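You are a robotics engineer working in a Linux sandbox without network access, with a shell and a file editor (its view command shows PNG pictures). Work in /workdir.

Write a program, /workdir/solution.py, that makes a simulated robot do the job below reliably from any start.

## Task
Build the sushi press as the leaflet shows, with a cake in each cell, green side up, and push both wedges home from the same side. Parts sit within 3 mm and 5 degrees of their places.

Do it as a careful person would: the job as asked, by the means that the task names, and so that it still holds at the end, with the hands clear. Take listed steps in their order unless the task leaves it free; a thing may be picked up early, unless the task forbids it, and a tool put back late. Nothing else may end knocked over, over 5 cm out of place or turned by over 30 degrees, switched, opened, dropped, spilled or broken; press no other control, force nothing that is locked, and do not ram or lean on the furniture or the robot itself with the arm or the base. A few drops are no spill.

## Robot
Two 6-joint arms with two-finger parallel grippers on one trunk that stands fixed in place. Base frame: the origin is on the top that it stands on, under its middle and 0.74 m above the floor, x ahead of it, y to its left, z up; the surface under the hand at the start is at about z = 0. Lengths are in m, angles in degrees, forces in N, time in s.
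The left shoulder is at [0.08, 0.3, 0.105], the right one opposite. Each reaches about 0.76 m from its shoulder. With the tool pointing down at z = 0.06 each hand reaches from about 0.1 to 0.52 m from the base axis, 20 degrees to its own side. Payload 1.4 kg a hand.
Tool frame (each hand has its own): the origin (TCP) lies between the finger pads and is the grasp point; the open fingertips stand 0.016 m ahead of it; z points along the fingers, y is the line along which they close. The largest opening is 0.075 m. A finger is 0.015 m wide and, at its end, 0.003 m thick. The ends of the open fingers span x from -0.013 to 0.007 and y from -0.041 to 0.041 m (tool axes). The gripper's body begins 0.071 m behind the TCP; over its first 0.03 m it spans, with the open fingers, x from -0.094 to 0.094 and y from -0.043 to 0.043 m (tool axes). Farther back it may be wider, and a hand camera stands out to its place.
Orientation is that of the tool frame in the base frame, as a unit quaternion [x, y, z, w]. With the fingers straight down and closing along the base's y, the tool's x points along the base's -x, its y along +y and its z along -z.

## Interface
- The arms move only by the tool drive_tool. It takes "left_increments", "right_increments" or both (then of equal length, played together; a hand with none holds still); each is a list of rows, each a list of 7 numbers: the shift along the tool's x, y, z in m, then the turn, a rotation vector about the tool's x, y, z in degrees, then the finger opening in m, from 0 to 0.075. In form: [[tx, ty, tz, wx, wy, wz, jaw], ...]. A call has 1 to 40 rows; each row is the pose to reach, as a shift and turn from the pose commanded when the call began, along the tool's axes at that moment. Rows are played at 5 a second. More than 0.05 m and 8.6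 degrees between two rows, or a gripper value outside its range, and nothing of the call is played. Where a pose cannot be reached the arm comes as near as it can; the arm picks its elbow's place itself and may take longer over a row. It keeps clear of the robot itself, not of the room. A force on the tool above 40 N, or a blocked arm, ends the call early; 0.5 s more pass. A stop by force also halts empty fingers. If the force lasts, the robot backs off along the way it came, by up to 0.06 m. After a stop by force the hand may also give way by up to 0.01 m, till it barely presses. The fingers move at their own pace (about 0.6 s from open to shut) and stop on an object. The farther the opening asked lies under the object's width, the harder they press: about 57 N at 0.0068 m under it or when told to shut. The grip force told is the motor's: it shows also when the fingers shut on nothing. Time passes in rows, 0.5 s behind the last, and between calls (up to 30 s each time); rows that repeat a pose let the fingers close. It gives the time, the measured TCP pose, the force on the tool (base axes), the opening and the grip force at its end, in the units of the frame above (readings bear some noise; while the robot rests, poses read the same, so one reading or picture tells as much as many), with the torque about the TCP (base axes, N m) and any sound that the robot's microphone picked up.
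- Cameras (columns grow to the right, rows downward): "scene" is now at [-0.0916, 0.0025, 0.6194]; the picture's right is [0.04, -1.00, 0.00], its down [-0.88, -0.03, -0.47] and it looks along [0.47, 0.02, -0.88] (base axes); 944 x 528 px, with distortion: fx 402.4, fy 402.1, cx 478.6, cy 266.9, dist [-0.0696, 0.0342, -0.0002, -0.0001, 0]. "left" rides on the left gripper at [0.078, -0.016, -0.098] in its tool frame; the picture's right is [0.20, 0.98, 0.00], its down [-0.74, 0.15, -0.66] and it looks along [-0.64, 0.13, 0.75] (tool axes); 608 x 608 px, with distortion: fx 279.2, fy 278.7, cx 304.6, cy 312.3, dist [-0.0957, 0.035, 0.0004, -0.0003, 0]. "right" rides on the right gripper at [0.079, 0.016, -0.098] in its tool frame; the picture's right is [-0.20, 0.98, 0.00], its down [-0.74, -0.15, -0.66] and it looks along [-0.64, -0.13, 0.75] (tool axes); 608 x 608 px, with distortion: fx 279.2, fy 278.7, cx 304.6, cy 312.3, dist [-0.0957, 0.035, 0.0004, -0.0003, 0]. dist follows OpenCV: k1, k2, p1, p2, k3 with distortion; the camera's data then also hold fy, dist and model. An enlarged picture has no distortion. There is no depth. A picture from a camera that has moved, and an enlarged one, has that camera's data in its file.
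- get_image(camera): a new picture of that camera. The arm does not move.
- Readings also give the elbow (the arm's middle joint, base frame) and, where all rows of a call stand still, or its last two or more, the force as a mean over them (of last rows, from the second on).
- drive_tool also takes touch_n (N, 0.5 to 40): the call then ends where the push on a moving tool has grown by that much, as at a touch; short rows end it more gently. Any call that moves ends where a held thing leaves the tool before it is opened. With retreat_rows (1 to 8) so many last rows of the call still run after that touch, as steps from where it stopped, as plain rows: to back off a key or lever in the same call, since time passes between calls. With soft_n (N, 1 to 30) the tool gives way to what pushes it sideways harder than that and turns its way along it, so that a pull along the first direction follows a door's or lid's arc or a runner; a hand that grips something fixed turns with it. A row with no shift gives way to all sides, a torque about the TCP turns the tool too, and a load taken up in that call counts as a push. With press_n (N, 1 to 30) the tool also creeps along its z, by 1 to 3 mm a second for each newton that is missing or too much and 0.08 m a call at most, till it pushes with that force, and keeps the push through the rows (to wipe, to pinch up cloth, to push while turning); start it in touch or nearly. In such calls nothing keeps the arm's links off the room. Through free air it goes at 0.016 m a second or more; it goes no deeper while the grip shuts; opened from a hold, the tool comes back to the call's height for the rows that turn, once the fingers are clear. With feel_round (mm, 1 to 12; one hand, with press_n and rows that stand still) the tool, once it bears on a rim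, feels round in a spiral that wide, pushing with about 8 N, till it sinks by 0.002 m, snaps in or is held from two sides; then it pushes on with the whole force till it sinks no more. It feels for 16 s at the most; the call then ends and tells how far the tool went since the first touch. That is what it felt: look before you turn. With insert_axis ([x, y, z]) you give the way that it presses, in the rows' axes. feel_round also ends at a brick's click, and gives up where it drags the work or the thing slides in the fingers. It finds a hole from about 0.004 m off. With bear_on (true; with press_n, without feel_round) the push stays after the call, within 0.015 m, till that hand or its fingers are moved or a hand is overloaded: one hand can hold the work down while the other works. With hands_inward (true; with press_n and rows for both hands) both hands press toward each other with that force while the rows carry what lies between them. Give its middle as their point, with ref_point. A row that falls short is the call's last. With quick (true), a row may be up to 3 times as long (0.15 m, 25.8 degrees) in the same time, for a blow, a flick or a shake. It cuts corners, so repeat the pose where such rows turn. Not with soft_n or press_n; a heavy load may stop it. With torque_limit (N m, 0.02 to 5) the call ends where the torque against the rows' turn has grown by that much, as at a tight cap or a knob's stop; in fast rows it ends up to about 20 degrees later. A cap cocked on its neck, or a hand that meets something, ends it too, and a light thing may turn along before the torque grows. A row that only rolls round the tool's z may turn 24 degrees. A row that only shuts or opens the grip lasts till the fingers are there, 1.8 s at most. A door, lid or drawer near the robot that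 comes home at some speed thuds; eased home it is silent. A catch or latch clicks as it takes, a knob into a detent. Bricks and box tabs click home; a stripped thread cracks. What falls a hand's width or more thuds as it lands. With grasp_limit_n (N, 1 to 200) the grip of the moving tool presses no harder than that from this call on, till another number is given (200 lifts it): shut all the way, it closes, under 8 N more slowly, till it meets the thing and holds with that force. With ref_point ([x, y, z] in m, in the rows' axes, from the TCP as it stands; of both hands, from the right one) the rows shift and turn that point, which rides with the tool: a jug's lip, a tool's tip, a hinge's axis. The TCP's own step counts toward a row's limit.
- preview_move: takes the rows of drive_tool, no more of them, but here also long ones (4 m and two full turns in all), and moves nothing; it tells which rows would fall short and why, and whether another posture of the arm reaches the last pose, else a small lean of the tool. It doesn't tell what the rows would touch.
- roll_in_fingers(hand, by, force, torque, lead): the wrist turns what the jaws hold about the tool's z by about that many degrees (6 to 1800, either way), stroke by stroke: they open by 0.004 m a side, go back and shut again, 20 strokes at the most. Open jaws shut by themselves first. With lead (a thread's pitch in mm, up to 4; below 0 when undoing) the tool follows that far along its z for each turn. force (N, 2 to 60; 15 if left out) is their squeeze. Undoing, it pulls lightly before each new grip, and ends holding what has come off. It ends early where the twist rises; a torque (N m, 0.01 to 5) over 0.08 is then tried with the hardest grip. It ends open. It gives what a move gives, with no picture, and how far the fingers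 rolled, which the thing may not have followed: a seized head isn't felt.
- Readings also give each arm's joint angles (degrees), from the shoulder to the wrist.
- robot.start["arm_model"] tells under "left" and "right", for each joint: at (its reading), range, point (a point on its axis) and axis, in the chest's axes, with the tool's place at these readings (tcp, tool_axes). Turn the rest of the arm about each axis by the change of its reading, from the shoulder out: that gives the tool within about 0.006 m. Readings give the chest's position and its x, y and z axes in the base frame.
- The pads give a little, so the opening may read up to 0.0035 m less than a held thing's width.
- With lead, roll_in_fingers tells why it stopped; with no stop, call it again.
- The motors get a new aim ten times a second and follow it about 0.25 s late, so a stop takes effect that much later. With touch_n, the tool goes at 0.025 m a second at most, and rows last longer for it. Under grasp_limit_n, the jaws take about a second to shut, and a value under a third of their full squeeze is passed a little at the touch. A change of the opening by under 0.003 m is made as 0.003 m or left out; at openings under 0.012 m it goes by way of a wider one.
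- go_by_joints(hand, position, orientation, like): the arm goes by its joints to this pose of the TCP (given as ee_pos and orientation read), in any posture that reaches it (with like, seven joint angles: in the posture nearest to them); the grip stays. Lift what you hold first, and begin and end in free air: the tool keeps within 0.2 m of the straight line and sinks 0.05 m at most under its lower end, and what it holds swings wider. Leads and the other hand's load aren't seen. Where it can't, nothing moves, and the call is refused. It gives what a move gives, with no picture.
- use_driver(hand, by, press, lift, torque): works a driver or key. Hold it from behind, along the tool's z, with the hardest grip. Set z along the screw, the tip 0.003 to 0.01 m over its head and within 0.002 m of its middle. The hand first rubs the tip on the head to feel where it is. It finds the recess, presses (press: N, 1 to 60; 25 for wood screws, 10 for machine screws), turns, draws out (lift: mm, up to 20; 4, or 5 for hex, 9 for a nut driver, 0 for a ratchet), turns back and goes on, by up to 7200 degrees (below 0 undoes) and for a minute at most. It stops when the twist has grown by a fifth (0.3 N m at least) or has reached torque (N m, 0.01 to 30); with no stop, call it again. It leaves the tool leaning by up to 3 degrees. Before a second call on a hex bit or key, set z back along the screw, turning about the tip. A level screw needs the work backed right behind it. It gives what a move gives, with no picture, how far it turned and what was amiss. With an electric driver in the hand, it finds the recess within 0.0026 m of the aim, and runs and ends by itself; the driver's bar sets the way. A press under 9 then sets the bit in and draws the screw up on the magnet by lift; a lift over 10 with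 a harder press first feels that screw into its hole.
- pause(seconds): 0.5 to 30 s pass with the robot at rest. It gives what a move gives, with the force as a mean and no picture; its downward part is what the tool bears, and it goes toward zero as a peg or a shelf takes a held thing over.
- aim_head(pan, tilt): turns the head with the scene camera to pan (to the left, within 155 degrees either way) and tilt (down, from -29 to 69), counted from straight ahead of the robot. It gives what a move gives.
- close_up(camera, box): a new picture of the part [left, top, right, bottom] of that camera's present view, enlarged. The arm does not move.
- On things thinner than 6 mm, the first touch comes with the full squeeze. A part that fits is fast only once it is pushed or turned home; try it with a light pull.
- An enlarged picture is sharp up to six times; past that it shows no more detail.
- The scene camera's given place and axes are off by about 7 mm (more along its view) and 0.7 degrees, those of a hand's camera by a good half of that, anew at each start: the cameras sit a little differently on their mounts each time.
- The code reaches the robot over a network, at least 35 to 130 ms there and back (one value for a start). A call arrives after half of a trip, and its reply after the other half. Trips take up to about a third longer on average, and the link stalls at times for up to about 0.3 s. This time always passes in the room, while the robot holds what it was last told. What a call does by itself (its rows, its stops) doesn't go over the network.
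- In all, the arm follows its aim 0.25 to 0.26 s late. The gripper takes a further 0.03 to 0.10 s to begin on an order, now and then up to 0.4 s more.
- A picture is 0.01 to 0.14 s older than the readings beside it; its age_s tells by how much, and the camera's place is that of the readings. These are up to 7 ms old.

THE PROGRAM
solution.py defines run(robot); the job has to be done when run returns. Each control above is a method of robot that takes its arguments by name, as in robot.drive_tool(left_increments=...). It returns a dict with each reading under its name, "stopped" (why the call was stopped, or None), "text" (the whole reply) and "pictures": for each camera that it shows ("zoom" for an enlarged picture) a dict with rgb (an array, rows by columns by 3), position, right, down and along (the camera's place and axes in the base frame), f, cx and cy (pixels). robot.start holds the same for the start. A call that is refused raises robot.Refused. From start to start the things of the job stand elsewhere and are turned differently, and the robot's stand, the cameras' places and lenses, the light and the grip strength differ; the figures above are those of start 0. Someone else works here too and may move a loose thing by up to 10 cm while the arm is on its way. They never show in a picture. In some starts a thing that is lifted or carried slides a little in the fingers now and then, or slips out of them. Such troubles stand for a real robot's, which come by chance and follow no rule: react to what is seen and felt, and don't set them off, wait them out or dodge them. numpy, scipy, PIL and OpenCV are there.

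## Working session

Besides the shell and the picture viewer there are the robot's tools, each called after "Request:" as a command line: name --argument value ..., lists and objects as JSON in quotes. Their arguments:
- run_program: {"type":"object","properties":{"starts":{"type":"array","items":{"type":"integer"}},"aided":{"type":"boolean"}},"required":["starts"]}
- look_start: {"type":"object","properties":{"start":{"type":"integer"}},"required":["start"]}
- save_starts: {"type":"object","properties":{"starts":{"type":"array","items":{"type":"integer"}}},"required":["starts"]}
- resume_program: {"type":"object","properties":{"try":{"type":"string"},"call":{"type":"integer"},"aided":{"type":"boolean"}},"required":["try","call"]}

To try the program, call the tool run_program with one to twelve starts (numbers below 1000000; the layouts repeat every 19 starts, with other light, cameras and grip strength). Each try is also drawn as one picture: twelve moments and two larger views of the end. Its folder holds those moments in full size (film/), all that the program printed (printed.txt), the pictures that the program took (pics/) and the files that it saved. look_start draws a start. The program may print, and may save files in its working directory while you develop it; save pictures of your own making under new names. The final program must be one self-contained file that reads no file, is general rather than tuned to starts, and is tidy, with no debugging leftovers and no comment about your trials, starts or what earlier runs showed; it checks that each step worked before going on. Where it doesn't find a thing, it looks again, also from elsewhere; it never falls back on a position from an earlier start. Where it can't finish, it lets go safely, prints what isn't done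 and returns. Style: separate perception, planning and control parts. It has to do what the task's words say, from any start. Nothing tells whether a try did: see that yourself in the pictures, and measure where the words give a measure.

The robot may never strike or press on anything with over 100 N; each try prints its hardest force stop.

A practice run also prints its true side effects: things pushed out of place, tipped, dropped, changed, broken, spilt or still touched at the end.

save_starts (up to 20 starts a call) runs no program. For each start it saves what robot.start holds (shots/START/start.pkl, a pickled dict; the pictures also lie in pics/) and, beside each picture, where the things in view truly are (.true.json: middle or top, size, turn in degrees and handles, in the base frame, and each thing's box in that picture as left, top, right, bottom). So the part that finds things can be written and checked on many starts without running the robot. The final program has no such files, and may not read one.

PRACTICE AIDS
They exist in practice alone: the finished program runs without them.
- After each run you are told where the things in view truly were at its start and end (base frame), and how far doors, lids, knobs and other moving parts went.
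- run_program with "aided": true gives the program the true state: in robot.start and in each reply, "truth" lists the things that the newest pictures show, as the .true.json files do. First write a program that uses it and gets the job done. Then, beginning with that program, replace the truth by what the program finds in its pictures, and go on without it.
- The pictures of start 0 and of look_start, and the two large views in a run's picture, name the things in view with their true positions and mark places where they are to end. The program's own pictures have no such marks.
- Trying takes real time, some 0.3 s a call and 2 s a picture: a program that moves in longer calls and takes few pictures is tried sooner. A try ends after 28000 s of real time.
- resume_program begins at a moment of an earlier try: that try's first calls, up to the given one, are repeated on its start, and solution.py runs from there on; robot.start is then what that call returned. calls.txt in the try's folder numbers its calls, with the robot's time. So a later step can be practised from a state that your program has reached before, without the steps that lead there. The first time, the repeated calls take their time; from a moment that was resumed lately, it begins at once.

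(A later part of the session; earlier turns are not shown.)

Request:
run_program --starts '[20,21,30,31,32,33,34,35,37,38]' --aided true

```text
start 20: the program ran to its end; ended at 911 s after 489 calls; force stops 0; side effects: none; picture: runs/048_start20/film.png
truly, at the start (base frame, m): sushi press base middle [0.325, 0.01, 0.07], turned -90.0 degrees; long mould wall middle [0.22, 0.307, 0.03], turned -92.0 degrees; thick end wall middle [0.415, 0.505, 0.019], turned -35.0 degrees; thin divider middle [0.38, 0.331, 0.027], turned -2.0 degrees; long mould wall middle [0.278, 0.305, 0.03], turned -92.0 degrees; thick end wall middle [0.479, 0.363, 0.024], turned 174.0 degrees; thin divider middle [0.377, 0.271, 0.027], turned -2.0 degrees; knotweed sushi cake middle [0.215, 0.049, 0.015], turned 142.0 degrees; knotweed sushi cake middle [0.088, -0.145, 0.015], turned -53.0 degrees; knotweed sushi cake middle [0.239, -0.373, 0.023], turned -69.0 degrees; pressing lid middle [0.317, -0.224, 0.027], turned 51.0 degrees; cross bar middle [0.206, -0.491, 0.007], turned -162.0 degrees; wedge middle [0.463, -0.3, 0.018], turned -38.0 degrees; wedge middle [0.431, -0.103, 0.01], turned 165.0 degrees; sushi mould board middle [0.32, 0.303, 0.008], turned -92.0 degrees; sushi cake board middle [0.315, -0.292, 0.004], turned -90.0 degrees
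truly, at the end (base frame, m): sushi press base middle [0.325, 0.01, 0.07], turned -90.0 degrees; long mould wall middle [0.359, 0.011, 0.044], turned 90.0 degrees; thick end wall middle [0.326, 0.097, 0.047], turned -180.0 degrees; thin divider middle [0.326, 0.038, 0.047], turned 0.0 degrees; long mould wall middle [0.293, 0.011, 0.044], turned 90.0 degrees; thick end wall middle [0.326, -0.075, 0.047], turned -180.0 degrees; thin divider middle [0.326, -0.017, 0.047], turned 0.0 degrees; knotweed sushi cake middle [0.325, -0.046, 0.043], turned -91.0 degrees; knotweed sushi cake middle [0.323, 0.011, 0.043], turned -90.0 degrees; pressing lid middle [0.326, 0.011, 0.077], turned 90.0 degrees; cross bar middle [0.325, 0.01, 0.103], turned -90.0 degrees; wedge middle [0.321, -0.112, 0.12], turned -91.0 degrees; wedge middle [0.321, 0.132, 0.12], turned -89.0 degrees; blue tea bowl middle [-0.023, -0.72, 0.023], turned -90.0 degrees; blue tea bowl middle [0.073, -0.688, 0.023], turned -90.0 degrees; side-handled teapot middle [0.028, -0.803, 0.031], turned -90.0 degrees
The right wedge stuck short of its place.
The right wedge stuck short of its place.
The press is built.
JUDGE OK wedges 0.2 0.2

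start 21: the program ran to its end; ended at 977 s after 534 calls; force stops 0; side effects: none; picture: runs/048_start21/film.png
truly, at the start (base frame, m): sushi press base middle [0.325, -0.09, 0.07], turned -90.0 degrees; long mould wall middle [0.215, 0.212, 0.03], turned -90.0 degrees; thick end wall middle [0.504, 0.234, 0.019], turned -97.0 degrees; thin divider middle [0.373, 0.242, 0.027], turned 0.0 degrees; long mould wall middle [0.273, 0.212, 0.03], turned -90.0 degrees; thick end wall middle [0.197, 0.008, 0.019], turned -36.0 degrees; thin divider middle [0.373, 0.182, 0.027], turned 0.0 degrees; knotweed sushi cake middle [0.289, -0.479, 0.023], turned 139.0 degrees; knotweed sushi cake middle [0.383, -0.279, 0.023], turned 102.0 degrees; knotweed sushi cake middle [0.207, -0.242, 0.022], turned 70.0 degrees; pressing lid middle [0.296, -0.338, 0.027], turned -90.0 degrees; cross bar middle [0.182, -0.615, 0.007], turned -163.0 degrees; wedge middle [0.212, -0.128, 0.01], turned 8.0 degrees; wedge middle [0.365, -0.48, 0.018], turned 94.0 degrees; sushi cake board middle [0.319, -0.376, 0.004], turned -90.0 degrees; sushi mould board middle [0.315, 0.212, 0.008], turned -90.0 degrees
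truly, at the end (base frame, m): sushi press base middle [0.325, -0.09, 0.07], turned -90.0 degrees; long mould wall middle [0.292, -0.091, 0.044], turned -90.0 degrees; thick end wall middle [0.325, -0.005, 0.047], turned -180.0 degrees; thin divider middle [0.325, -0.119, 0.047], turned 0.0 degrees; long mould wall middle [0.358, -0.09, 0.044], turned -90.0 degrees; thick end wall middle [0.325, -0.177, 0.047], turned -180.0 degrees; thin divider middle [0.325, -0.063, 0.047], turned 0.0 degrees; pressing lid middle [0.325, -0.091, 0.077], turned -90.0 degrees; cross bar middle [0.325, -0.09, 0.103], turned -90.0 degrees; wedge middle [0.32, 0.032, 0.12], turned -90.0 degrees; wedge middle [0.298, -0.212, 0.117], turned -91.0 degrees; blue tea bowl middle [0.073, -0.788, 0.023], turned -90.0 degrees; side-handled teapot middle [0.028, -0.903, 0.031], turned -90.0 degrees; sushi cake board middle [0.319, -0.376, 0.004], turned -90.0 degrees
solution.py:953: RuntimeWarning: divide by zero encountered in divide
  values = cv2.remap(layers, u / w, np.clip(v / w, 0, height - 1) + np.float32(materials * height), cv2.INTER_NEAREST)
The press is built.
JUDGE FAIL right wedge [  0. -23.  -3.] t14 wedges -0.8 -22.8

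start 30: the program ran to its end; ended at 973 s after 566 calls; force stops 0; side effects: none; picture: runs/048_start30/film.png
truly, at the start (base frame, m): sushi press base middle [0.375, 0.06, 0.07], turned -90.0 degrees; long mould wall middle [0.264, 0.355, 0.03], turned -91.0 degrees; thick end wall middle [0.34, 0.561, 0.019], turned -39.0 degrees; thin divider middle [0.423, 0.382, 0.027], turned -1.0 degrees; long mould wall middle [0.322, 0.354, 0.03], turned -91.0 degrees; thick end wall middle [0.48, 0.246, 0.027], turned 60.0 degrees; thin divider middle [0.422, 0.322, 0.027], turned -1.0 degrees; knotweed sushi cake middle [0.248, -0.108, 0.022], turned 16.0 degrees; knotweed sushi cake middle [0.219, 0.131, 0.015], turned 165.0 degrees; knotweed sushi cake middle [0.359, -0.459, 0.015], turned -170.0 degrees; pressing lid middle [0.346, -0.177, 0.027], turned -96.0 degrees; cross bar middle [0.365, -0.35, 0.015], turned 0.0 degrees; wedge middle [0.53, -0.266, 0.015], turned -46.0 degrees; wedge middle [0.429, -0.404, 0.01], turned -92.0 degrees; sushi cake board middle [0.365, -0.242, 0.004], turned -90.0 degrees; sushi mould board middle [0.364, 0.353, 0.008], turned -91.0 degrees
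truly, at the end (base frame, m): sushi press base middle [0.375, 0.06, 0.07], turned -90.0 degrees; long mould wall middle [0.409, 0.061, 0.044], turned 90.0 degrees; thick end wall middle [0.376, 0.146, 0.047], turned -180.0 degrees; thin divider middle [0.376, 0.089, 0.047], turned 0.0 degrees; long mould wall middle [0.342, 0.061, 0.044], turned 90.0 degrees; thick end wall middle [0.376, -0.026, 0.047], turned 0.0 degrees; thin divider middle [0.376, 0.033, 0.047], turned 0.0 degrees; knotweed sushi cake middle [0.373, 0.062, 0.043], turned 90.0 degrees; knotweed sushi cake middle [0.377, 0.004, 0.043], turned -90.0 degrees; pressing lid middle [0.378, 0.061, 0.077], turned -90.0 degrees; cross bar middle [0.375, 0.06, 0.103], turned 90.0 degrees; wedge middle [0.372, 0.182, 0.12], turned -90.0 degrees; wedge middle [0.371, -0.062, 0.12], turned -90.0 degrees; blue tea bowl middle [0.027, -0.67, 0.023], turned -90.0 degrees; blue tea bowl middle [0.123, -0.638, 0.023], turned -90.0 degrees; side-handled teapot middle [0.078, -0.753, 0.031], turned -90.0 degrees
The press is built.
JUDGE FAIL lid [-1.  3.  0.] t0 wedges 1.2 0.2

start 31: the program ran to its end; ended at 973 s after 543 calls; force stops 0; side effects: none; picture: runs/048_start31/film.png
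truly, at the start (base frame, m): sushi press base middle [0.379, -0.094, 0.07], turned -77.0 degrees; long mould wall middle [0.291, 0.202, 0.03], turned -89.0 degrees; thick end wall middle [0.553, 0.247, 0.023], turned -138.0 degrees; thin divider middle [0.449, 0.235, 0.027], turned 1.0 degrees; long mould wall middle [0.349, 0.203, 0.03], turned -89.0 degrees; thick end wall middle [0.246, 0.007, 0.019], turned 118.0 degrees; thin divider middle [0.45, 0.175, 0.027], turned 1.0 degrees; knotweed sushi cake middle [0.209, -0.205, 0.015], turned 1.0 degrees; knotweed sushi cake middle [0.276, -0.379, 0.023], turned -92.0 degrees; knotweed sushi cake middle [0.426, -0.587, 0.015], turned 58.0 degrees; pressing lid middle [0.343, -0.354, 0.027], turned -90.0 degrees; cross bar middle [0.365, -0.5, 0.015], turned 0.0 degrees; wedge middle [0.419, -0.301, 0.018], turned 149.0 degrees; wedge middle [0.497, -0.272, 0.018], turned 172.0 degrees; sushi mould board middle [0.391, 0.204, 0.008], turned -89.0 degrees; sushi cake board middle [0.365, -0.392, 0.004], turned -90.0 degrees
truly, at the end (base frame, m): sushi press base middle [0.379, -0.094, 0.07], turned -77.0 degrees; long mould wall middle [0.412, -0.087, 0.044], turned -77.0 degrees; thick end wall middle [0.359, -0.01, 0.047], turned -166.0 degrees; thin divider middle [0.387, -0.122, 0.047], turned -166.0 degrees; long mould wall middle [0.348, -0.102, 0.044], turned -77.0 degrees; thick end wall middle [0.4, -0.178, 0.047], turned 13.0 degrees; thin divider middle [0.373, -0.067, 0.047], turned 13.0 degrees; pressing lid middle [0.38, -0.094, 0.077], turned 104.0 degrees; cross bar middle [0.379, -0.094, 0.103], turned -77.0 degrees; wedge middle [0.403, -0.213, 0.12], turned -76.0 degrees; wedge middle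 [0.347, 0.024, 0.12], turned -76.0 degrees; blue tea bowl middle [0.027, -0.82, 0.023], turned -90.0 degrees; blue tea bowl middle [0.123, -0.788, 0.023], turned -90.0 degrees; side-handled teapot middle [0.078, -0.903, 0.031], turned -90.0 degrees
The press is built.
JUDGE OK wedges -0.4 0.9

start 32: the program ran to its end; ended at 1083 s after 571 calls; force stops 0; side effects: none; picture: runs/048_start32/film.png
truly, at the start (base frame, m): sushi press base middle [0.375, -0.24, 0.07], turned -90.0 degrees; long mould wall middle [0.287, 0.052, 0.03], turned -87.0 degrees; thick end wall middle [0.153, 0.138, 0.019], turned 31.0 degrees; thin divider middle [0.444, 0.09, 0.027], turned 3.0 degrees; long mould wall middle [0.345, 0.055, 0.03], turned -87.0 degrees; thick end wall middle [0.209, -0.172, 0.019], turned -77.0 degrees; thin divider middle [0.447, 0.03, 0.027], turned 3.0 degrees; knotweed sushi cake middle [0.486, -0.319, 0.015], turned -117.0 degrees; knotweed sushi cake middle [0.266, -0.241, 0.015], turned -87.0 degrees; knotweed sushi cake middle [0.229, -0.564, 0.023], turned -83.0 degrees; pressing lid middle [0.346, -0.519, 0.027], turned 101.0 degrees; cross bar middle [0.38, -0.694, 0.013], turned 16.0 degrees; wedge middle [0.484, -0.172, 0.01], turned 33.0 degrees; wedge middle [0.114, -0.641, 0.01], turned 96.0 degrees; sushi press leaflet middle [0.641, -0.227, 0.133], turned -90.0 degrees; sushi mould board middle [0.387, 0.057, 0.008], turned -87.0 degrees
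truly, at the end (base frame, m): sushi press base middle [0.375, -0.24, 0.07], turned -90.0 degrees; long mould wall middle [0.408, -0.241, 0.044], turned 90.0 degrees; thick end wall middle [0.375, -0.327, 0.047], turned 0.0 degrees; thin divider middle [0.376, -0.269, 0.047], turned 0.0 degrees; long mould wall middle [0.342, -0.241, 0.044], turned -90.0 degrees; thick end wall middle [0.375, -0.154, 0.047], turned -180.0 degrees; thin divider middle [0.375, -0.213, 0.047], turned 0.0 degrees; pressing lid middle [0.375, -0.241, 0.077], turned -90.0 degrees; cross bar middle [0.375, -0.24, 0.103], turned 90.0 degrees; wedge middle [0.37, -0.362, 0.12], turned -91.0 degrees; wedge middle [0.37, -0.118, 0.12], turned -90.0 degrees; sushi cake board middle [0.365, -0.542, 0.004], turned -90.0 degrees; blue tea bowl middle [0.123, -0.938, 0.023], turned -90.0 degrees; blue tea bowl middle [0.027, -0.97, 0.023], turned -90.0 degrees
The far long wall does not sit in its place.
The near long wall does not sit in its place.
The press is built.
JUDGE OK wedges -0.8 -0.8

start 33: the program ran to its end; ended at 1047 s after 587 calls; force stops 0; side effects: none; picture: runs/048_start33/film.png
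truly, at the start (base frame, m): sushi press base middle [0.375, -0.04, 0.07], turned -90.0 degrees; long mould wall middle [0.277, 0.247, 0.03], turned -87.0 degrees; thick end wall middle [0.421, 0.453, 0.019], turned 168.0 degrees; thin divider middle [0.433, 0.287, 0.027], turned 3.0 degrees; long mould wall middle [0.335, 0.251, 0.03], turned -87.0 degrees; thick end wall middle [0.154, 0.025, 0.019], turned 108.0 degrees; thin divider middle [0.436, 0.227, 0.027], turned 3.0 degrees; knotweed sushi cake middle [0.256, -0.085, 0.015], turned -19.0 degrees; knotweed sushi cake middle [0.22, -0.515, 0.019], turned -82.0 degrees; pressing lid middle [0.343, -0.333, 0.027], turned -96.0 degrees; cross bar middle [0.432, -0.534, 0.013], turned 9.0 degrees; wedge middle [0.254, 0.038, 0.01], turned -14.0 degrees; wedge middle [0.24, -0.347, 0.018], turned 13.0 degrees; sushi mould board middle [0.376, 0.254, 0.008], turned -87.0 degrees; sushi cake board middle [0.361, -0.373, 0.004], turned -96.0 degrees; sushi press leaflet middle [0.639, -0.04, 0.133], turned -90.0 degrees
truly, at the end (base frame, m): sushi press base middle [0.445, -0.059, 0.07], turned -101.0 degrees; long mould wall middle [0.413, -0.053, 0.044], turned -101.0 degrees; thick end wall middle [0.462, 0.025, 0.047], turned 169.0 degrees; thin divider middle [0.44, -0.087, 0.047], turned -11.0 degrees; long mould wall middle [0.478, -0.065, 0.044], turned -101.0 degrees; thick end wall middle [0.429, -0.143, 0.047], turned -11.0 degrees; thin divider middle [0.451, -0.031, 0.047], turned -11.0 degrees; knotweed sushi cake middle [0.435, -0.114, 0.043], turned 79.0 degrees; knotweed sushi cake middle [0.445, -0.06, 0.043], turned -102.0 degrees; pressing lid middle [0.446, -0.059, 0.077], turned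 -101.0 degrees; cross bar middle [0.445, -0.06, 0.103], turned 79.0 degrees; wedge middle [0.417, -0.178, 0.12], turned -101.0 degrees; wedge middle [0.464, 0.061, 0.12], turned -101.0 degrees; blue tea bowl middle [0.027, -0.77, 0.023], turned -90.0 degrees; blue tea bowl middle [0.123, -0.738, 0.023], turned -90.0 degrees; side-handled teapot middle [0.078, -0.853, 0.031], turned -90.0 degrees
far long wall: the press has been moved.
far long wall: the fingers met something on their way to the long wall.
The near long wall stuck short of its place.
The press is built.
JUDGE OK wedges 0.0 -0.5 {'sushi press base': [70.0, -19.0, 0.0]}

start 34: the program ran to its end; ended at 965 s after 563 calls; force stops 0; side effects: none; picture: runs/048_start34/film.png
truly, at the start (base frame, m): sushi press base middle [0.375, -0.04, 0.07], turned -90.0 degrees; long mould wall middle [0.273, 0.249, 0.03], turned -88.0 degrees; thick end wall middle [0.515, 0.387, 0.025], turned 3.0 degrees; thin divider middle [0.429, 0.285, 0.027], turned 2.0 degrees; long mould wall middle [0.331, 0.251, 0.03], turned -88.0 degrees; thick end wall middle [0.244, 0.051, 0.019], turned -149.0 degrees; thin divider middle [0.432, 0.225, 0.027], turned 2.0 degrees; knotweed sushi cake middle [0.231, -0.053, 0.015], turned 12.0 degrees; knotweed sushi cake middle [0.444, -0.399, 0.023], turned 81.0 degrees; knotweed sushi cake middle [0.159, -0.211, 0.019], turned -59.0 degrees; pressing lid middle [0.292, -0.258, 0.027], turned -24.0 degrees; cross bar middle [0.293, -0.537, 0.007], turned 4.0 degrees; wedge middle [0.49, -0.341, 0.016], turned -64.0 degrees; wedge middle [0.296, -0.41, 0.018], turned 75.0 degrees; sushi mould board middle [0.373, 0.253, 0.008], turned -88.0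 degrees; sushi cake board middle [0.327, -0.34, 0.004], turned -93.0 degrees
truly, at the end (base frame, m): sushi press base middle [0.375, -0.04, 0.07], turned -90.0 degrees; long mould wall middle [0.342, -0.04, 0.044], turned -90.0 degrees; thick end wall middle [0.375, 0.046, 0.047], turned 0.0 degrees; thin divider middle [0.375, -0.068, 0.047], turned 0.0 degrees; long mould wall middle [0.408, -0.04, 0.044], turned -90.0 degrees; thick end wall middle [0.375, -0.126, 0.047], turned -180.0 degrees; thin divider middle [0.375, -0.012, 0.047], turned 0.0 degrees; pressing lid middle [0.375, -0.041, 0.077], turned 90.0 degrees; cross bar middle [0.375, -0.041, 0.103], turned 90.0 degrees; wedge middle [0.37, 0.082, 0.12], turned -90.0 degrees; wedge middle [0.371, -0.162, 0.12], turned -90.0 degrees; blue tea bowl middle [0.027, -0.77, 0.023], turned -90.0 degrees; blue tea bowl middle [0.123, -0.738, 0.023], turned -90.0 degrees; side-handled teapot middle [0.078, -0.853, 0.031], turned -90.0 degrees; teapot lid middle [0.023, -0.955, 0.014], turned -90.0 degrees; ringed tea tray middle [0.25, -0.845, 0.006], turned -90.0 degrees
The far long wall does not sit in its place.
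The press is built.
JUDGE OK wedges -0.8 0.2

start 35: the program ran to its end; ended at 68 s after 19 calls; force stops 0; side effects: none; picture: runs/048_start35/film.png
truly, at the start (base frame, m): sushi press base middle [0.327, -0.038, 0.07], turned -89.0 degrees; long mould wall middle [0.229, 0.27, 0.03], turned -88.0 degrees; thick end wall middle [0.344, 0.421, 0.025], turned -76.0 degrees; thin divider middle [0.386, 0.306, 0.027], turned 2.0 degrees; long mould wall middle [0.287, 0.272, 0.03], turned -88.0 degrees; thick end wall middle [0.216, -0.077, 0.019], turned -75.0 degrees; thin divider middle [0.388, 0.246, 0.027], turned 2.0 degrees; knotweed sushi cake middle [0.435, -0.195, 0.02], turned 161.0 degrees; knotweed sushi cake middle [0.105, -0.161, 0.015], turned -133.0 degrees; knotweed sushi cake middle [0.383, -0.27, 0.023], turned 2.0 degrees; pressing lid middle [0.299, -0.33, 0.027], turned -104.0 degrees; cross bar middle [0.315, -0.45, 0.015], turned 0.0 degrees; wedge middle [0.295, -0.53, 0.01], turned -80.0 degrees; wedge middle [0.068, -0.463, 0.01], turned 61.0 degrees; sushi mould board middle [0.329, 0.273, 0.008], turned -88.0 degrees; sushi cake board middle [0.315, -0.342, 0.004], turned -90.0 degrees
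truly, at the end (base frame, m): sushi press base middle [0.302, -0.028, 0.07], turned -89.0 degrees; long mould wall middle [0.229, 0.27, 0.03], turned -88.0 degrees; thick end wall middle [0.344, 0.421, 0.025], turned -76.0 degrees; thin divider middle [0.386, 0.306, 0.027], turned 2.0 degrees; long mould wall middle [0.287, 0.272, 0.03], turned -88.0 degrees; thick end wall middle [0.216, -0.077, 0.019], turned -75.0 degrees; thin divider middle [0.388, 0.246, 0.027], turned 2.0 degrees; knotweed sushi cake middle [0.435, -0.195, 0.02], turned 161.0 degrees; knotweed sushi cake middle [0.105, -0.161, 0.015], turned -133.0 degrees; knotweed sushi cake middle [0.383, -0.27, 0.023], turned 2.0 degrees; pressing lid middle [0.299, -0.33, 0.027], turned -104.0 degrees; cross bar middle [0.315, -0.45, 0.015], turned 0.0 degrees; wedge middle [0.295, -0.53, 0.01], turned -80.0 degrees; wedge middle [0.068, -0.463, 0.01], turned 61.0 degrees; blue tea bowl middle [0.073, -0.738, 0.023], turned -90.0 degrees; side-handled teapot middle [0.028, -0.853, 0.031], turned -90.0 degrees
Giving up: the press has been moved.
Not in place: far long wall, near long wall, left end wall, right end wall, left divider, right divider, middle cake, left cake, right cake, lid, bar, left wedge, right wedge.
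JUDGE FAIL far long wall [-300.  -43.  -14.] t0; near long wall [-300.   23.  -14.] t0; left end wall [133. -87. -28.] t0; right end wall [-39. -87. -28.] t0; left divider [-244.   91.  -20.] t0; right divider [-300.   91.  -20.] t0; middle cake unseen; left cake unseen; right cake unseen; lid [302.  -8. -50.] wedges -237.3 -11.5 {'sushi press base': [-25.0, 10.0, 0.0]}

start 37: the program ran to its end; ended at 2237 s after 880 calls; force stops 0; side effects: none; picture: runs/048_start37/film.png
truly, at the start (base frame, m): sushi press base middle [0.377, -0.033, 0.07], turned -87.0 degrees; long mould wall middle [0.266, 0.296, 0.03], turned -93.0 degrees; thick end wall middle [0.432, 0.404, 0.027], turned 1.0 degrees; thin divider middle [0.426, 0.316, 0.027], turned -3.0 degrees; long mould wall middle [0.324, 0.292, 0.03], turned -93.0 degrees; thick end wall middle [0.487, 0.118, 0.023], turned -77.0 degrees; thin divider middle [0.422, 0.257, 0.027], turned -3.0 degrees; knotweed sushi cake middle [0.201, -0.101, 0.015], turned -82.0 degrees; knotweed sushi cake middle [0.257, -0.326, 0.023], turned -92.0 degrees; knotweed sushi cake middle [0.147, -0.191, 0.015], turned 143.0 degrees; pressing lid middle [0.343, -0.304, 0.027], turned -90.0 degrees; cross bar middle [0.279, -0.519, 0.007], turned 155.0 degrees; wedge middle [0.486, -0.136, 0.01], turned 54.0 degrees; wedge middle [0.473, -0.347, 0.018], turned -123.0 degrees; sushi mould board middle [0.366, 0.29, 0.008], turned -93.0 degrees; sushi cake board middle [0.365, -0.342, 0.004], turned -90.0 degrees
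truly, at the end (base frame, m): sushi press base middle [0.377, -0.033, 0.07], turned -87.0 degrees; long mould wall middle [0.41, -0.031, 0.044], turned 93.0 degrees; thick end wall middle [0.158, -0.033, 0.019], turned 30.0 degrees; thin divider middle [0.426, 0.316, 0.027], turned -3.0 degrees; long mould wall middle [0.306, -0.035, 0.018], turned 93.0 degrees; thick end wall middle [0.487, 0.118, 0.023], turned -77.0 degrees; thin divider middle [0.422, 0.257, 0.027], turned -3.0 degrees; knotweed sushi cake middle [0.201, -0.101, 0.015], turned -82.0 degrees; knotweed sushi cake middle [0.257, -0.326, 0.023], turned -92.0 degrees; knotweed sushi cake middle [0.147, -0.191, 0.015], turned 143.0 degrees; pressing lid middle [0.343, -0.304, 0.027], turned -90.0 degrees; cross bar middle [0.279, -0.519, 0.007], turned 155.0 degrees; wedge middle [0.486, -0.136, 0.01], turned 54.0 degrees; wedge middle [0.473, -0.347, 0.018], turned -123.0 degrees; blue tea bowl middle [0.027, -0.77, 0.023], turned -90.0 degrees; blue tea bowl middle [0.123, -0.738, 0.023], turned -90.0 degrees
far long wall: the long wall did not come up with the fingers.
left end wall: a pose is beyond the reach of the left arm.
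The near long wall has fallen over.
solution.py:953: RuntimeWarning: divide by zero encountered in divide
  values = cv2.remap(layers, u / w, np.clip(v / w, 0, height - 1) + np.float32(materials * height), cv2.INTER_NEAREST)
near long wall: no long wall can be taken.
Not in place: near long wall, left end wall, right end wall, left divider, right divider, middle cake, left cake, right cake, lid, bar, left wedge, right wedge.
JUDGE FAIL near long wall [ -2. -38. -26.] t130; left end wall [-59. 118. -24.] t5; right end wall [ -97. -219.  -28.] t0; left divider [-259.   60.  -20.] t0; right divider [-315.   60.  -20.] t0; middle cake unseen; left cake unseen; right cake unseen; lid [269. -48. -50.] t0; bar [ 480. -123.  -96.] t0; lef wedges 107.7 107.7

start 38: the program ran to its end; ended at 1309 s after 687 calls; force stops 0; side effects: none; picture: runs/048_start38/film.png
truly, at the start (base frame, m): sushi press base middle [0.328, 0.007, 0.07], turned -85.0 degrees; long mould wall middle [0.208, 0.323, 0.03], turned -89.0 degrees; thick end wall middle [0.151, 0.34, 0.005], turned -98.0 degrees; thin divider middle [0.366, 0.355, 0.027], turned 1.0 degrees; long mould wall middle [0.266, 0.324, 0.03], turned -89.0 degrees; thick end wall middle [0.505, 0.342, 0.019], turned 73.0 degrees; thin divider middle [0.367, 0.295, 0.027], turned 1.0 degrees; knotweed sushi cake middle [0.211, -0.082, 0.015], turned -108.0 degrees; knotweed sushi cake middle [0.177, -0.329, 0.023], turned -164.0 degrees; knotweed sushi cake middle [0.228, -0.48, 0.015], turned 92.0 degrees; pressing lid middle [0.301, -0.252, 0.027], turned -92.0 degrees; cross bar middle [0.318, -0.399, 0.015], turned -2.0 degrees; wedge middle [0.438, -0.075, 0.01], turned 171.0 degrees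; wedge middle [0.232, -0.2, 0.018], turned 128.0 degrees; sushi cake board middle [0.322, -0.291, 0.004], turned -92.0 degrees; sushi mould board middle [0.308, 0.325, 0.008], turned -89.0 degrees
truly, at the end (base frame, m): sushi press base middle [0.328, 0.007, 0.07], turned -85.0 degrees; long mould wall middle [0.295, 0.004, 0.044], turned 95.0 degrees; thick end wall middle [0.335, -0.079, 0.047], turned -175.0 degrees; thin divider middle [0.33, -0.022, 0.047], turned 5.0 degrees; long mould wall middle [0.361, 0.009, 0.044], turned 95.0 degrees; thick end wall middle [0.321, 0.092, 0.047], turned 5.0 degrees; thin divider middle [0.325, 0.034, 0.047], turned 5.0 degrees; knotweed sushi cake middle [0.325, 0.063, 0.043], turned -84.0 degrees; knotweed sushi cake middle [0.326, 0.006, 0.043], turned 95.0 degrees; pressing lid middle [0.329, 0.006, 0.077], turned -85.0 degrees; cross bar middle [0.328, 0.007, 0.103], turned 95.0 degrees; wedge middle [0.313, 0.128, 0.12], turned -86.0 degrees; wedge middle [0.334, -0.114, 0.12], turned -85.0 degrees; blue tea bowl middle [-0.023, -0.72, 0.023], turned -90.0 degrees; blue tea bowl middle [0.073, -0.688, 0.023], turned -90.0 degrees; side-handled teapot middle [0.028, -0.803, 0.031], turned -90.0 degrees
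middle cake: the fingers met something on their way to the cake.
right cake: the fingers met something on their way to the cake.
right wedge: the fingers did not close on the wedge as they should.
The press is built.
JUDGE OK wedges -0.1 -0.3
```

```bash
cd /workdir; n=$(grep -n "PICK right wedge" runs/048_start21/dev.txt | head -1 | cut -d: -f1); tail -n +$n runs/048_start21/dev.txt | grep -v "feel_to\|  drive\|shut" | cut -c1-175
```

```text
 990  841 #461 PICK right wedge right w14 tilt 15 cam-low jaw 32 g0.7 c0.4 drop None at [180.8   0.7  21. ] 
 997  856 #468     loose wedge True 0.33/258 moved [-0.4 -1.2 -0.1  0.1 -0.2 -0.2] cam [-0.6 -0.4 -0.4 -0.2  0.1  0.1] err [-3.1 11.3 -0.1] yaw 60/59 tilt 0/0
1001  864 #475     held True 0.73/59 moved [-1.5 -0.  -0.3 -0.1  0.4 -0.1] w 13.2 err [-3.4 12.5  0. ] yaw 60/60 tilt 0/0
1003  864 #476     check False 0.88/128 [0. 0. 0. 0. 0. 0.]
1003  864 #476 PUT right w14 tilt 15 cam-low jaw 24 g0.0 c0.1 drop 0.0035 at [ 293.1 -199.5  130.1]
1010  876 #481     held True 0.71/60 moved [-0.  -0.   0.1  0.1 -0.4 -0. ] w 13.2 err [ 1.7 11.5  0.5] yaw -89/-89 tilt 0/0
1012  876 #481     press right True 0.67/512 cam moved [ 0.3 -0.2 -3.  -0.1  0.2 -0.2] mount [ 1.6 -0.7  3.1] sd [0.4 0.6 0.6]
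1015  878 #483     held True 0.69/55 moved [ 0.   0.  -0.1  0.1  0.1 -0. ] w 13.2 err [-0.7 12.6  1.4] yaw -89/-90 tilt 0/0
1017  878 #483     press right True 0.69/531 cam moved [-0.3 -0.  -0.2  0.   0.1 -0.1] mount [ 1.5 -0.7  3. ] sd [0.4 0.6 0.6]
1021  882 #486     held True 0.70/67 moved [-0.   0.   0.   0.1 -0.1  0.1] w 13.2 err [-0.  13.2  1.6] yaw -89/-90 tilt 0/0
1022  882 #486     pushed True 0.70/404 wedge by [-0.5  0.3  1.5]
1030  890 #492     press right True 0.61/573 cam moved [ 0.3  0.1 -0.7 -0.2 -0.1  0.1] mount [ 1.5 -0.7  2.9] sd [0.5 0.6 0.6]
1032  890 #492     seated True 0.68/232 [ -0.4 -23.1  -1.3] TRUE [  0.  -21.8  -1.8] 11.4 deg err [ 0.3 13.   0.4] yaw -89/-90 tilt 11/13
1038  899 #496     press right True 0.69/493 cam moved [ 1.9 -0.6  0.2  0.   0.1 -0.2] mount [ 1.6 -0.9  2.8] sd [0.5 0.6 0.6]
1039  899 #496     seated True 0.68/236 [ -0.7 -21.4  -1.2] TRUE [  0.  -21.8  -1.8] 11.8 deg err [ 2.  13.3  0.6] yaw -88/-90 tilt 12/13
1054  927 #508     press left True 0.55/1274 cam moved [-0.4  0.9  1.7  0.  -0.  -0.4] mount [4.3 1.8 6. ] sd [0.5 0.7 0.6]
1056  927 #508     seated True 0.77/179 [ -0.2 -11.6  -0.1] TRUE [  0.  -12.8   0.3] 7.1 deg err [-2.6 13.  -0.4] yaw -88/-89 tilt 7/8
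1061  930 #510     press left True 0.60/1898 cam moved [ 0.2 -0.4 -0.1 -0.   0.1 -0.1] mount [4.3 1.9 6. ] sd [0.5 0.7 0.6]
1067  942 #520     check False 0.59/2434 [0. 0. 0. 0. 0. 0.]
1072  942 #521     press left True 0.53/1266 cam moved [-0.6 -0.5  0.1 -0.1  0.1  0.1] mount [4.2 1.9 6. ] sd [0.5 0.6 0.6]
1073  942 #521     seated True 0.66/223 [-0.6 -0.7 -0.2] TRUE [ 0.  -0.8  0.3] 1.1 deg err [-3.8 13.6 -0.4] yaw -88/-90 tilt 1/0
1088  968 #530     press right True 0.70/488 cam moved [ 0.6 -0.   0.1 -0.  -0.2  0. ] mount [ 1.6 -1.   2.8] sd [0.5 0.6 0.6]
1089  968 #530     seated True 0.71/243 [ -0.9 -22.7  -1.4] TRUE [  0.  -22.8  -2.7] 12.5 deg err [ 1.7 13.5  1.4] yaw -89/-91 tilt 12/14
1092  977 #533 !! The press is built.
1092  977 #533 end
1093  977 #534 !! JUDGE FAIL right wedge [  0. -23.  -3.] t14 wedges -0.8 -22.8 
```

```bash
cd /workdir && n=$(grep -n "PICK lid" runs/048_start30/dev.txt | head -1 | cut -d: -f1); tail -n +$n runs/048_start30/dev.txt | grep  "seated\|PUT\|PICK\|pushed" | cut -c1-150; cat src/24_shapes.py | sed -n 1,75p
```

```text
 827  644 #380 PICK lid right w16 tilt 29 cam-low jaw 42 g1.4 c0.0 drop None at [ 333.7 -209.9   51. ] 
 845  667 #394 PUT right w16 tilt 30 cam-low jaw 26 g0.0 c1.0 drop 0.0 at [367.7  26.4 103. ]
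 875  688 #408     seated True 0.67/594 [-1.   1.7 -0.6] TRUE [-1.  3.  0.] 0.5 deg err [-8.7 -4.1 -0.6] yaw 89/-90 tilt 1/0
 878  688 #408 PICK bar right w30 tilt 30 cam-low jaw 48 g1.1 c0.5 drop None at [ 327.9 -354.    29. ] 
 895  708 #423 PUT right w30 tilt 30 cam-low jaw 40 g0.0 c0.4 drop 0.0 at [369.6  31.8 116.1]
 937  730 #437     seated True 0.83/273 [ 0.  -0.7 -1.6] TRUE [ 0.  0. -0.] 0.5 deg err [-6.  -3.6 -1.6] yaw 89/90 tilt 0/0
 940  730 #437 PICK left wedge right w14 tilt 22 cam-low jaw 32 g0.6 c0.1 drop None at [ 506.7 -284.8   27.8] 
 954  751 #451 PUT right w14 tilt 31 cam-low jaw 30 g0.0 c1.4 drop None at [177.6  19.5  19.5]
 967  771 #461 PICK left wedge left w14 tilt 15 cam-low jaw 32 g0.7 c0.4 drop None at [172.3  21.9  21. ] 
 988  804 #477 PUT left w14 tilt 14 cam-low jaw 24 g0.0 c0.1 drop 0.0035 at [337.4 178.8 131.3]
 999  815 #485     pushed True 0.64/368 wedge by [ 0.5  0.2 -0.1]
1006  820 #489     seated True 0.80/171 [ 0.6 -4.2  0.8] TRUE [ 0.  -3.8  1.3] 5.8 deg err [-4.4 -4.  -0.5] yaw -90/-90 tilt 6/6
1007  820 #489 PICK right wedge right w14 tilt 15 cam-low jaw 32 g0.7 c0.1 drop None at [ 393.2 -408.4   22.1] 
1023  846 #504 PUT right w14 tilt 16 cam-low jaw 24 g0.0 c0.2 drop 0.0035 at [335.7 -65.3 131.6]
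1043  862 #514     pushed True 0.61/419 wedge by [ 1.1  1.4 -0.5]
1049  868 #518     seated True 0.78/179 [ 0.  -6.   0.6] TRUE [ 0.  -6.8  1.3] 6.0 deg err [-6.  -3.4 -0.7] yaw -91/-90 tilt 6/7
1059  876 #522     seated True 0.74/209 [-0.  -6.1  0.6] TRUE [ 0.  -6.8  1.3] 6.1 deg err [-6.1 -3.4 -0.7] yaw -90/-90 tilt 6/7
1077  891 #535     seated True 0.34/196 [ 0.1  0.5 -0.1] TRUE [0.  0.2 0.3] 1.2 deg err [-6.5 -3.6 -0.4] yaw -91/-90 tilt 1/0
1094  918 #543     seated True 0.75/198 [ 0.6 -4.2  0.9] TRUE [ 0.  -3.8  1.3] 6.5 deg err [-4.4 -4.1 -0.4] yaw -90/-90 tilt 6/6
1107  934 #556     seated True 0.70/224 [0.5 0.5 0.1] TRUE [0.  1.2 0.3] 1.0 deg err [-4.7 -4.  -0.1] yaw -90/-90 tilt 1/0
1120  959 #562     seated True 0.36/216 [ 0.1  0.4 -0.1] TRUE [0.  0.2 0.3] 1.1 deg err [-6.6 -3.6 -0.3] yaw -91/-90 tilt 1/0
# ======================================================================================
# Perception: the shapes of the parts (mm; x along, y across, z up from the middle of the underside)
# ======================================================================================
SLAB_TOP, FLOOR_TOP, POST_X, POST_HALF, MORTISE, POST_SHOULDER = 22, 28, 122, (10, 8), (106.4, 123.3), 134.6
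GROOVE_Y, END_WALL_X, DIVIDER_X, CELL_PITCH = 33, 86, 28, 56


def base_solids():
    (wide, deep), (low, high), root, neck = POST_HALF, MORTISE, SLAB_TOP - 0.6, FLOOR_TOP - 2
    solids = [block(both(120), both(40), (0, 2.7), ORANGE), block(both(139.6), both(57.6), (2.7, root), ORANGE),
              loft([(both(103.5), both(half), z) for half, z in ((27.2, root), (27.2, neck), (26.6, FLOOR_TOP))], PALE)]
    for s in (-1, 1):
        x, levels = s * POST_X, ((0, root), (0, neck), (0.8, FLOOR_TOP))
        solids += [loft([(both(103.5), (s * (38.7 + chamfer), s * 52), z) for chamfer, z in levels], ORANGE),
                   loft([((s * (103.7 + chamfer), s * 110), both(52), z) for chamfer, z in levels], ORANGE),
                   block(both(wide, x), both(deep), (root, low), PALE),
                   block((x - wide, x - 4.7), both(deep), (low, high), PALE),
                   block((x + 4.7, x + wide), both(deep), (low, high), PALE),
                   loft([(both(wide, x), both(deep), high), (both(wide, x), both(deep), POST_SHOULDER),
                         (both(7.7, x), both(5.4), 140.4)], PALE)]
    return solids


def wall_solids(length, thickness, height, notches, upward):
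    """A wall with notches (place, width) that have chamfered mouths, in its upper or its lower edge."""
    def level(h):
        return h if upward else height - h
    root, end, ys = height - 19.4, length / 2, both(thickness / 2)
    solids = [block(both(end), ys, (level(0), level(root)), PALE)]
    xs = [-end] + [x for place, width in notches for x in both(width / 2, place)] + [end]
    for a, b in zip(xs[::2], xs[1::2]):
        outline = [(a, root), (b, root), (a, height - 3), (b, height - 3),
                   (a + 1.5 * (a > -end), height), (b - 1.5 * (b < end), height)]
        solids.append(prism([(x, level(h)) for x, h in outline], ys, PALE))
    return solids


def lid_solids():
    feet = [loft([(both(22.9, x), both(25.7), 0), (both(24.4, x), both(27.2), 3), (both(24.4, x), both(27.2), 16)], PALE)
            for x in (-CELL_PITCH, 0, CELL_PITCH)]
    return feet + [block(both(81), both(14.8), (16, 26), PALE), block(both(60), both(7.9), (26, 38), PALE)]


def bar_solids():
    solids = [block(both(POST_X - 11), both(15), (0, 14), ORANGE)]
    for s in (-1, 1):
        solids.append(block((s * (POST_X + 11), s * 141), both(15), (0, 14), ORANGE))
        solids += [block(both(11, s * POST_X), (t * 9, t * 15), (0, 14), ORANGE) for t in (-1, 1)]
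    return solids


def wedge_solids():
    sections = ((-8.4, 4, 13.6), (26, 4, 10.1), (30, 2.6, 8.3))
    return [block(both(6.9), (-30, -8.4), (0, 19.9), DARK),
            Solid([(s * half, y, z) for y, half, top in sections for s in (-1, 1) for z in (0, top)], DARK)]


def cake_solids():
    angles = (np.arange(12) + 0.5) * math.pi / 6
    stalks = [prism(zip(8.72 * k + 4.3 * np.cos(angles), 25.55 + 4.25 * np.sin(angles)), both(24.3), GREEN) for k in range(-2, 3)]
    return [block(both(22.3), both(24.6), (0, 23), RICE)] + stalks


def leaning_panel(span, half_width, proud):
    """A stretch of the leaflet, measured up its slope. Its printed frame shows like the rim of a panel that stands proud."""
    return prism([(0.5 * s + depth, 0.866 * s) for s in span for depth in (-proud, 2)], both(half_width))


CROSS_NOTCHES = [(-GROOVE_Y, 11.2), (GROOVE_Y, 11.2)]
LONG_NOTCHES = [(-END_WALL_X, 11.2), (-DIVIDER_X, 7.2), (DIVIDER_X, 7.2), (END_WALL_X, 11.2)]
BOARD_TOP = 8
SHAPES = {'base': Shape(base_solids(), 2.5 * MM),
          'long wall': Shape(wall_solids(206, 10, 44, LONG_NOTCHES, True), 2 * MM),
          'end wall': Shape(wall_solids(100, 10, 38, CROSS_NOTCHES, False), 2 * MM),
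          'divider': Shape(wall_solids(100, 6, 38, CROSS_NOTCHES, False), 2 * MM),
```

```bash
cd /workdir && awk '{n=substr($3,2)+0} n>=481 && n<=496' runs/048_start21/dev.txt | cut -c1-170; grep -h "seated" runs/04[578]_*/dev.txt | grep -v "tilt 0/0\|tilt 1/0\|tilt 1/1" | grep -o "TRUE \[.*\] [0-9.]* deg" | awk '{print}' | sed 's/\[/ /;s/\]/ /' | awk '$3<-2 {printf "%s ", $3}'; echo
```

```text
1010  876 #481     held True 0.71/60 moved [-0.  -0.   0.1  0.1 -0.4 -0. ] w 13.2 err [ 1.7 11.5  0.5] yaw -89/-89 tilt 0/0
1012  876 #481     press right True 0.67/512 cam moved [ 0.3 -0.2 -3.  -0.1  0.2 -0.2] mount [ 1.6 -0.7  3.1] sd [0.4 0.6 0.6]
1013  876 #482       drive right 2 [-1.8 -1.2  2.3] {'touch_n': 8.0} F [-1.5  0.1 -1.2] w 13.2   
1013  878 #482     feel_to left 0.7 [-0.3  0.5  0.2] 0.1 deg
1015  878 #483     held True 0.69/55 moved [ 0.   0.  -0.1  0.1  0.1 -0. ] w 13.2 err [-0.7 12.6  1.4] yaw -89/-90 tilt 0/0
1017  878 #483     press right True 0.69/531 cam moved [-0.3 -0.  -0.2  0.   0.1 -0.1] mount [ 1.5 -0.7  3. ] sd [0.4 0.6 0.6]
1018  878 #484       drive right 2 [-0.2  0.   0.3] {'touch_n': 8.0} F [ 0.1 -0.4 -1. ] w 13.2   
1018  880 #484     feel_to left 0.8 [-0.5  0.5  0.4] 0.2 deg
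1019  880 #485       drive right 4 [-18.8   0.8   6.7] {'touch_n': 5.0} F [-1.7  0.4  0.4] w 13.2   
1019  882 #485     feel_to left 1.8 [-1.7 -0.3 -0.4] 0.5 deg
1021  882 #486     held True 0.70/67 moved [-0.   0.   0.   0.1 -0.1  0.1] w 13.2 err [-0.  13.2  1.6] yaw -89/-90 tilt 0/0
1022  882 #486     pushed True 0.70/404 wedge by [-0.5  0.3  1.5]
1025  882 #487       drive right 4 [-21.8   1.2   7.2] {'touch_n': 5.0} F [1.  0.4 1.8] w 13.2 stopped in row 4 (right hand): the force on the tool changed by as muc  
1026  885 #488       drive right 3 [-14.9   0.1   5. ] {'touch_n': 8.0} F [ 0.2 -0.3  0.7] w 13.2 stopped in row 3 (right hand): the force on the tool changed by as muc  
1027  886 #489       drive right 3 [-14.1   0.8   3.5] {'touch_n': 12.8} F [-5.1 -0.7  4.8] w 13.2   
1027  888 #489     feel_to left 13.3 [-13.3  -0.9   0.1] 2.8 deg
1030  890 #492     press right True 0.61/573 cam moved [ 0.3  0.1 -0.7 -0.2 -0.1  0.1] mount [ 1.5 -0.7  2.9] sd [0.5 0.6 0.6]
1032  890 #492     seated True 0.68/232 [ -0.4 -23.1  -1.3] TRUE [  0.  -21.8  -1.8] 11.4 deg err [ 0.3 13.   0.4] yaw -89/-90 tilt 11/13
1038  899 #496     press right True 0.69/493 cam moved [ 1.9 -0.6  0.2  0.   0.1 -0.2] mount [ 1.6 -0.9  2.8] sd [0.5 0.6 0.6]
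1039  899 #496     seated True 0.68/236 [ -0.7 -21.4  -1.2] TRUE [  0.  -21.8  -1.8] 11.8 deg err [ 2.  13.3  0.6] yaw -88/-90 tilt 12/13
-8.2 -7.5 -7.5 -7.2 -7.8 -18.9 -18.9 -7.6 -8. -6.5 -6.5 -9. -3.8 -5.8 -5.8 -4.8 -5.8 -4.8 -4.8 -11.8 -7.8 -7.8 -7.8 -7.8 -2.8 -7.8 -4.8 -4.8 -8.8 -18.8 -5.9 -5.9 -18.8 -5.8 -4.8 -4.8 -11.8 -3. -4.8 -9.8 -9.8 -6.8 -9.8 -21.8 -21.8 -12.8 -22.8 -3.8 -6.8 -6.8 -3.8 -8.6 -3.3 -3.3 -13.7 -10.8 -5.8 -5.8 -14.8 -7.2 -6.6 -6.6 -7.2 -7.8 -6.8 -6.8 -7.8 -10.1 -6.4 -6.4 -14.2 
```

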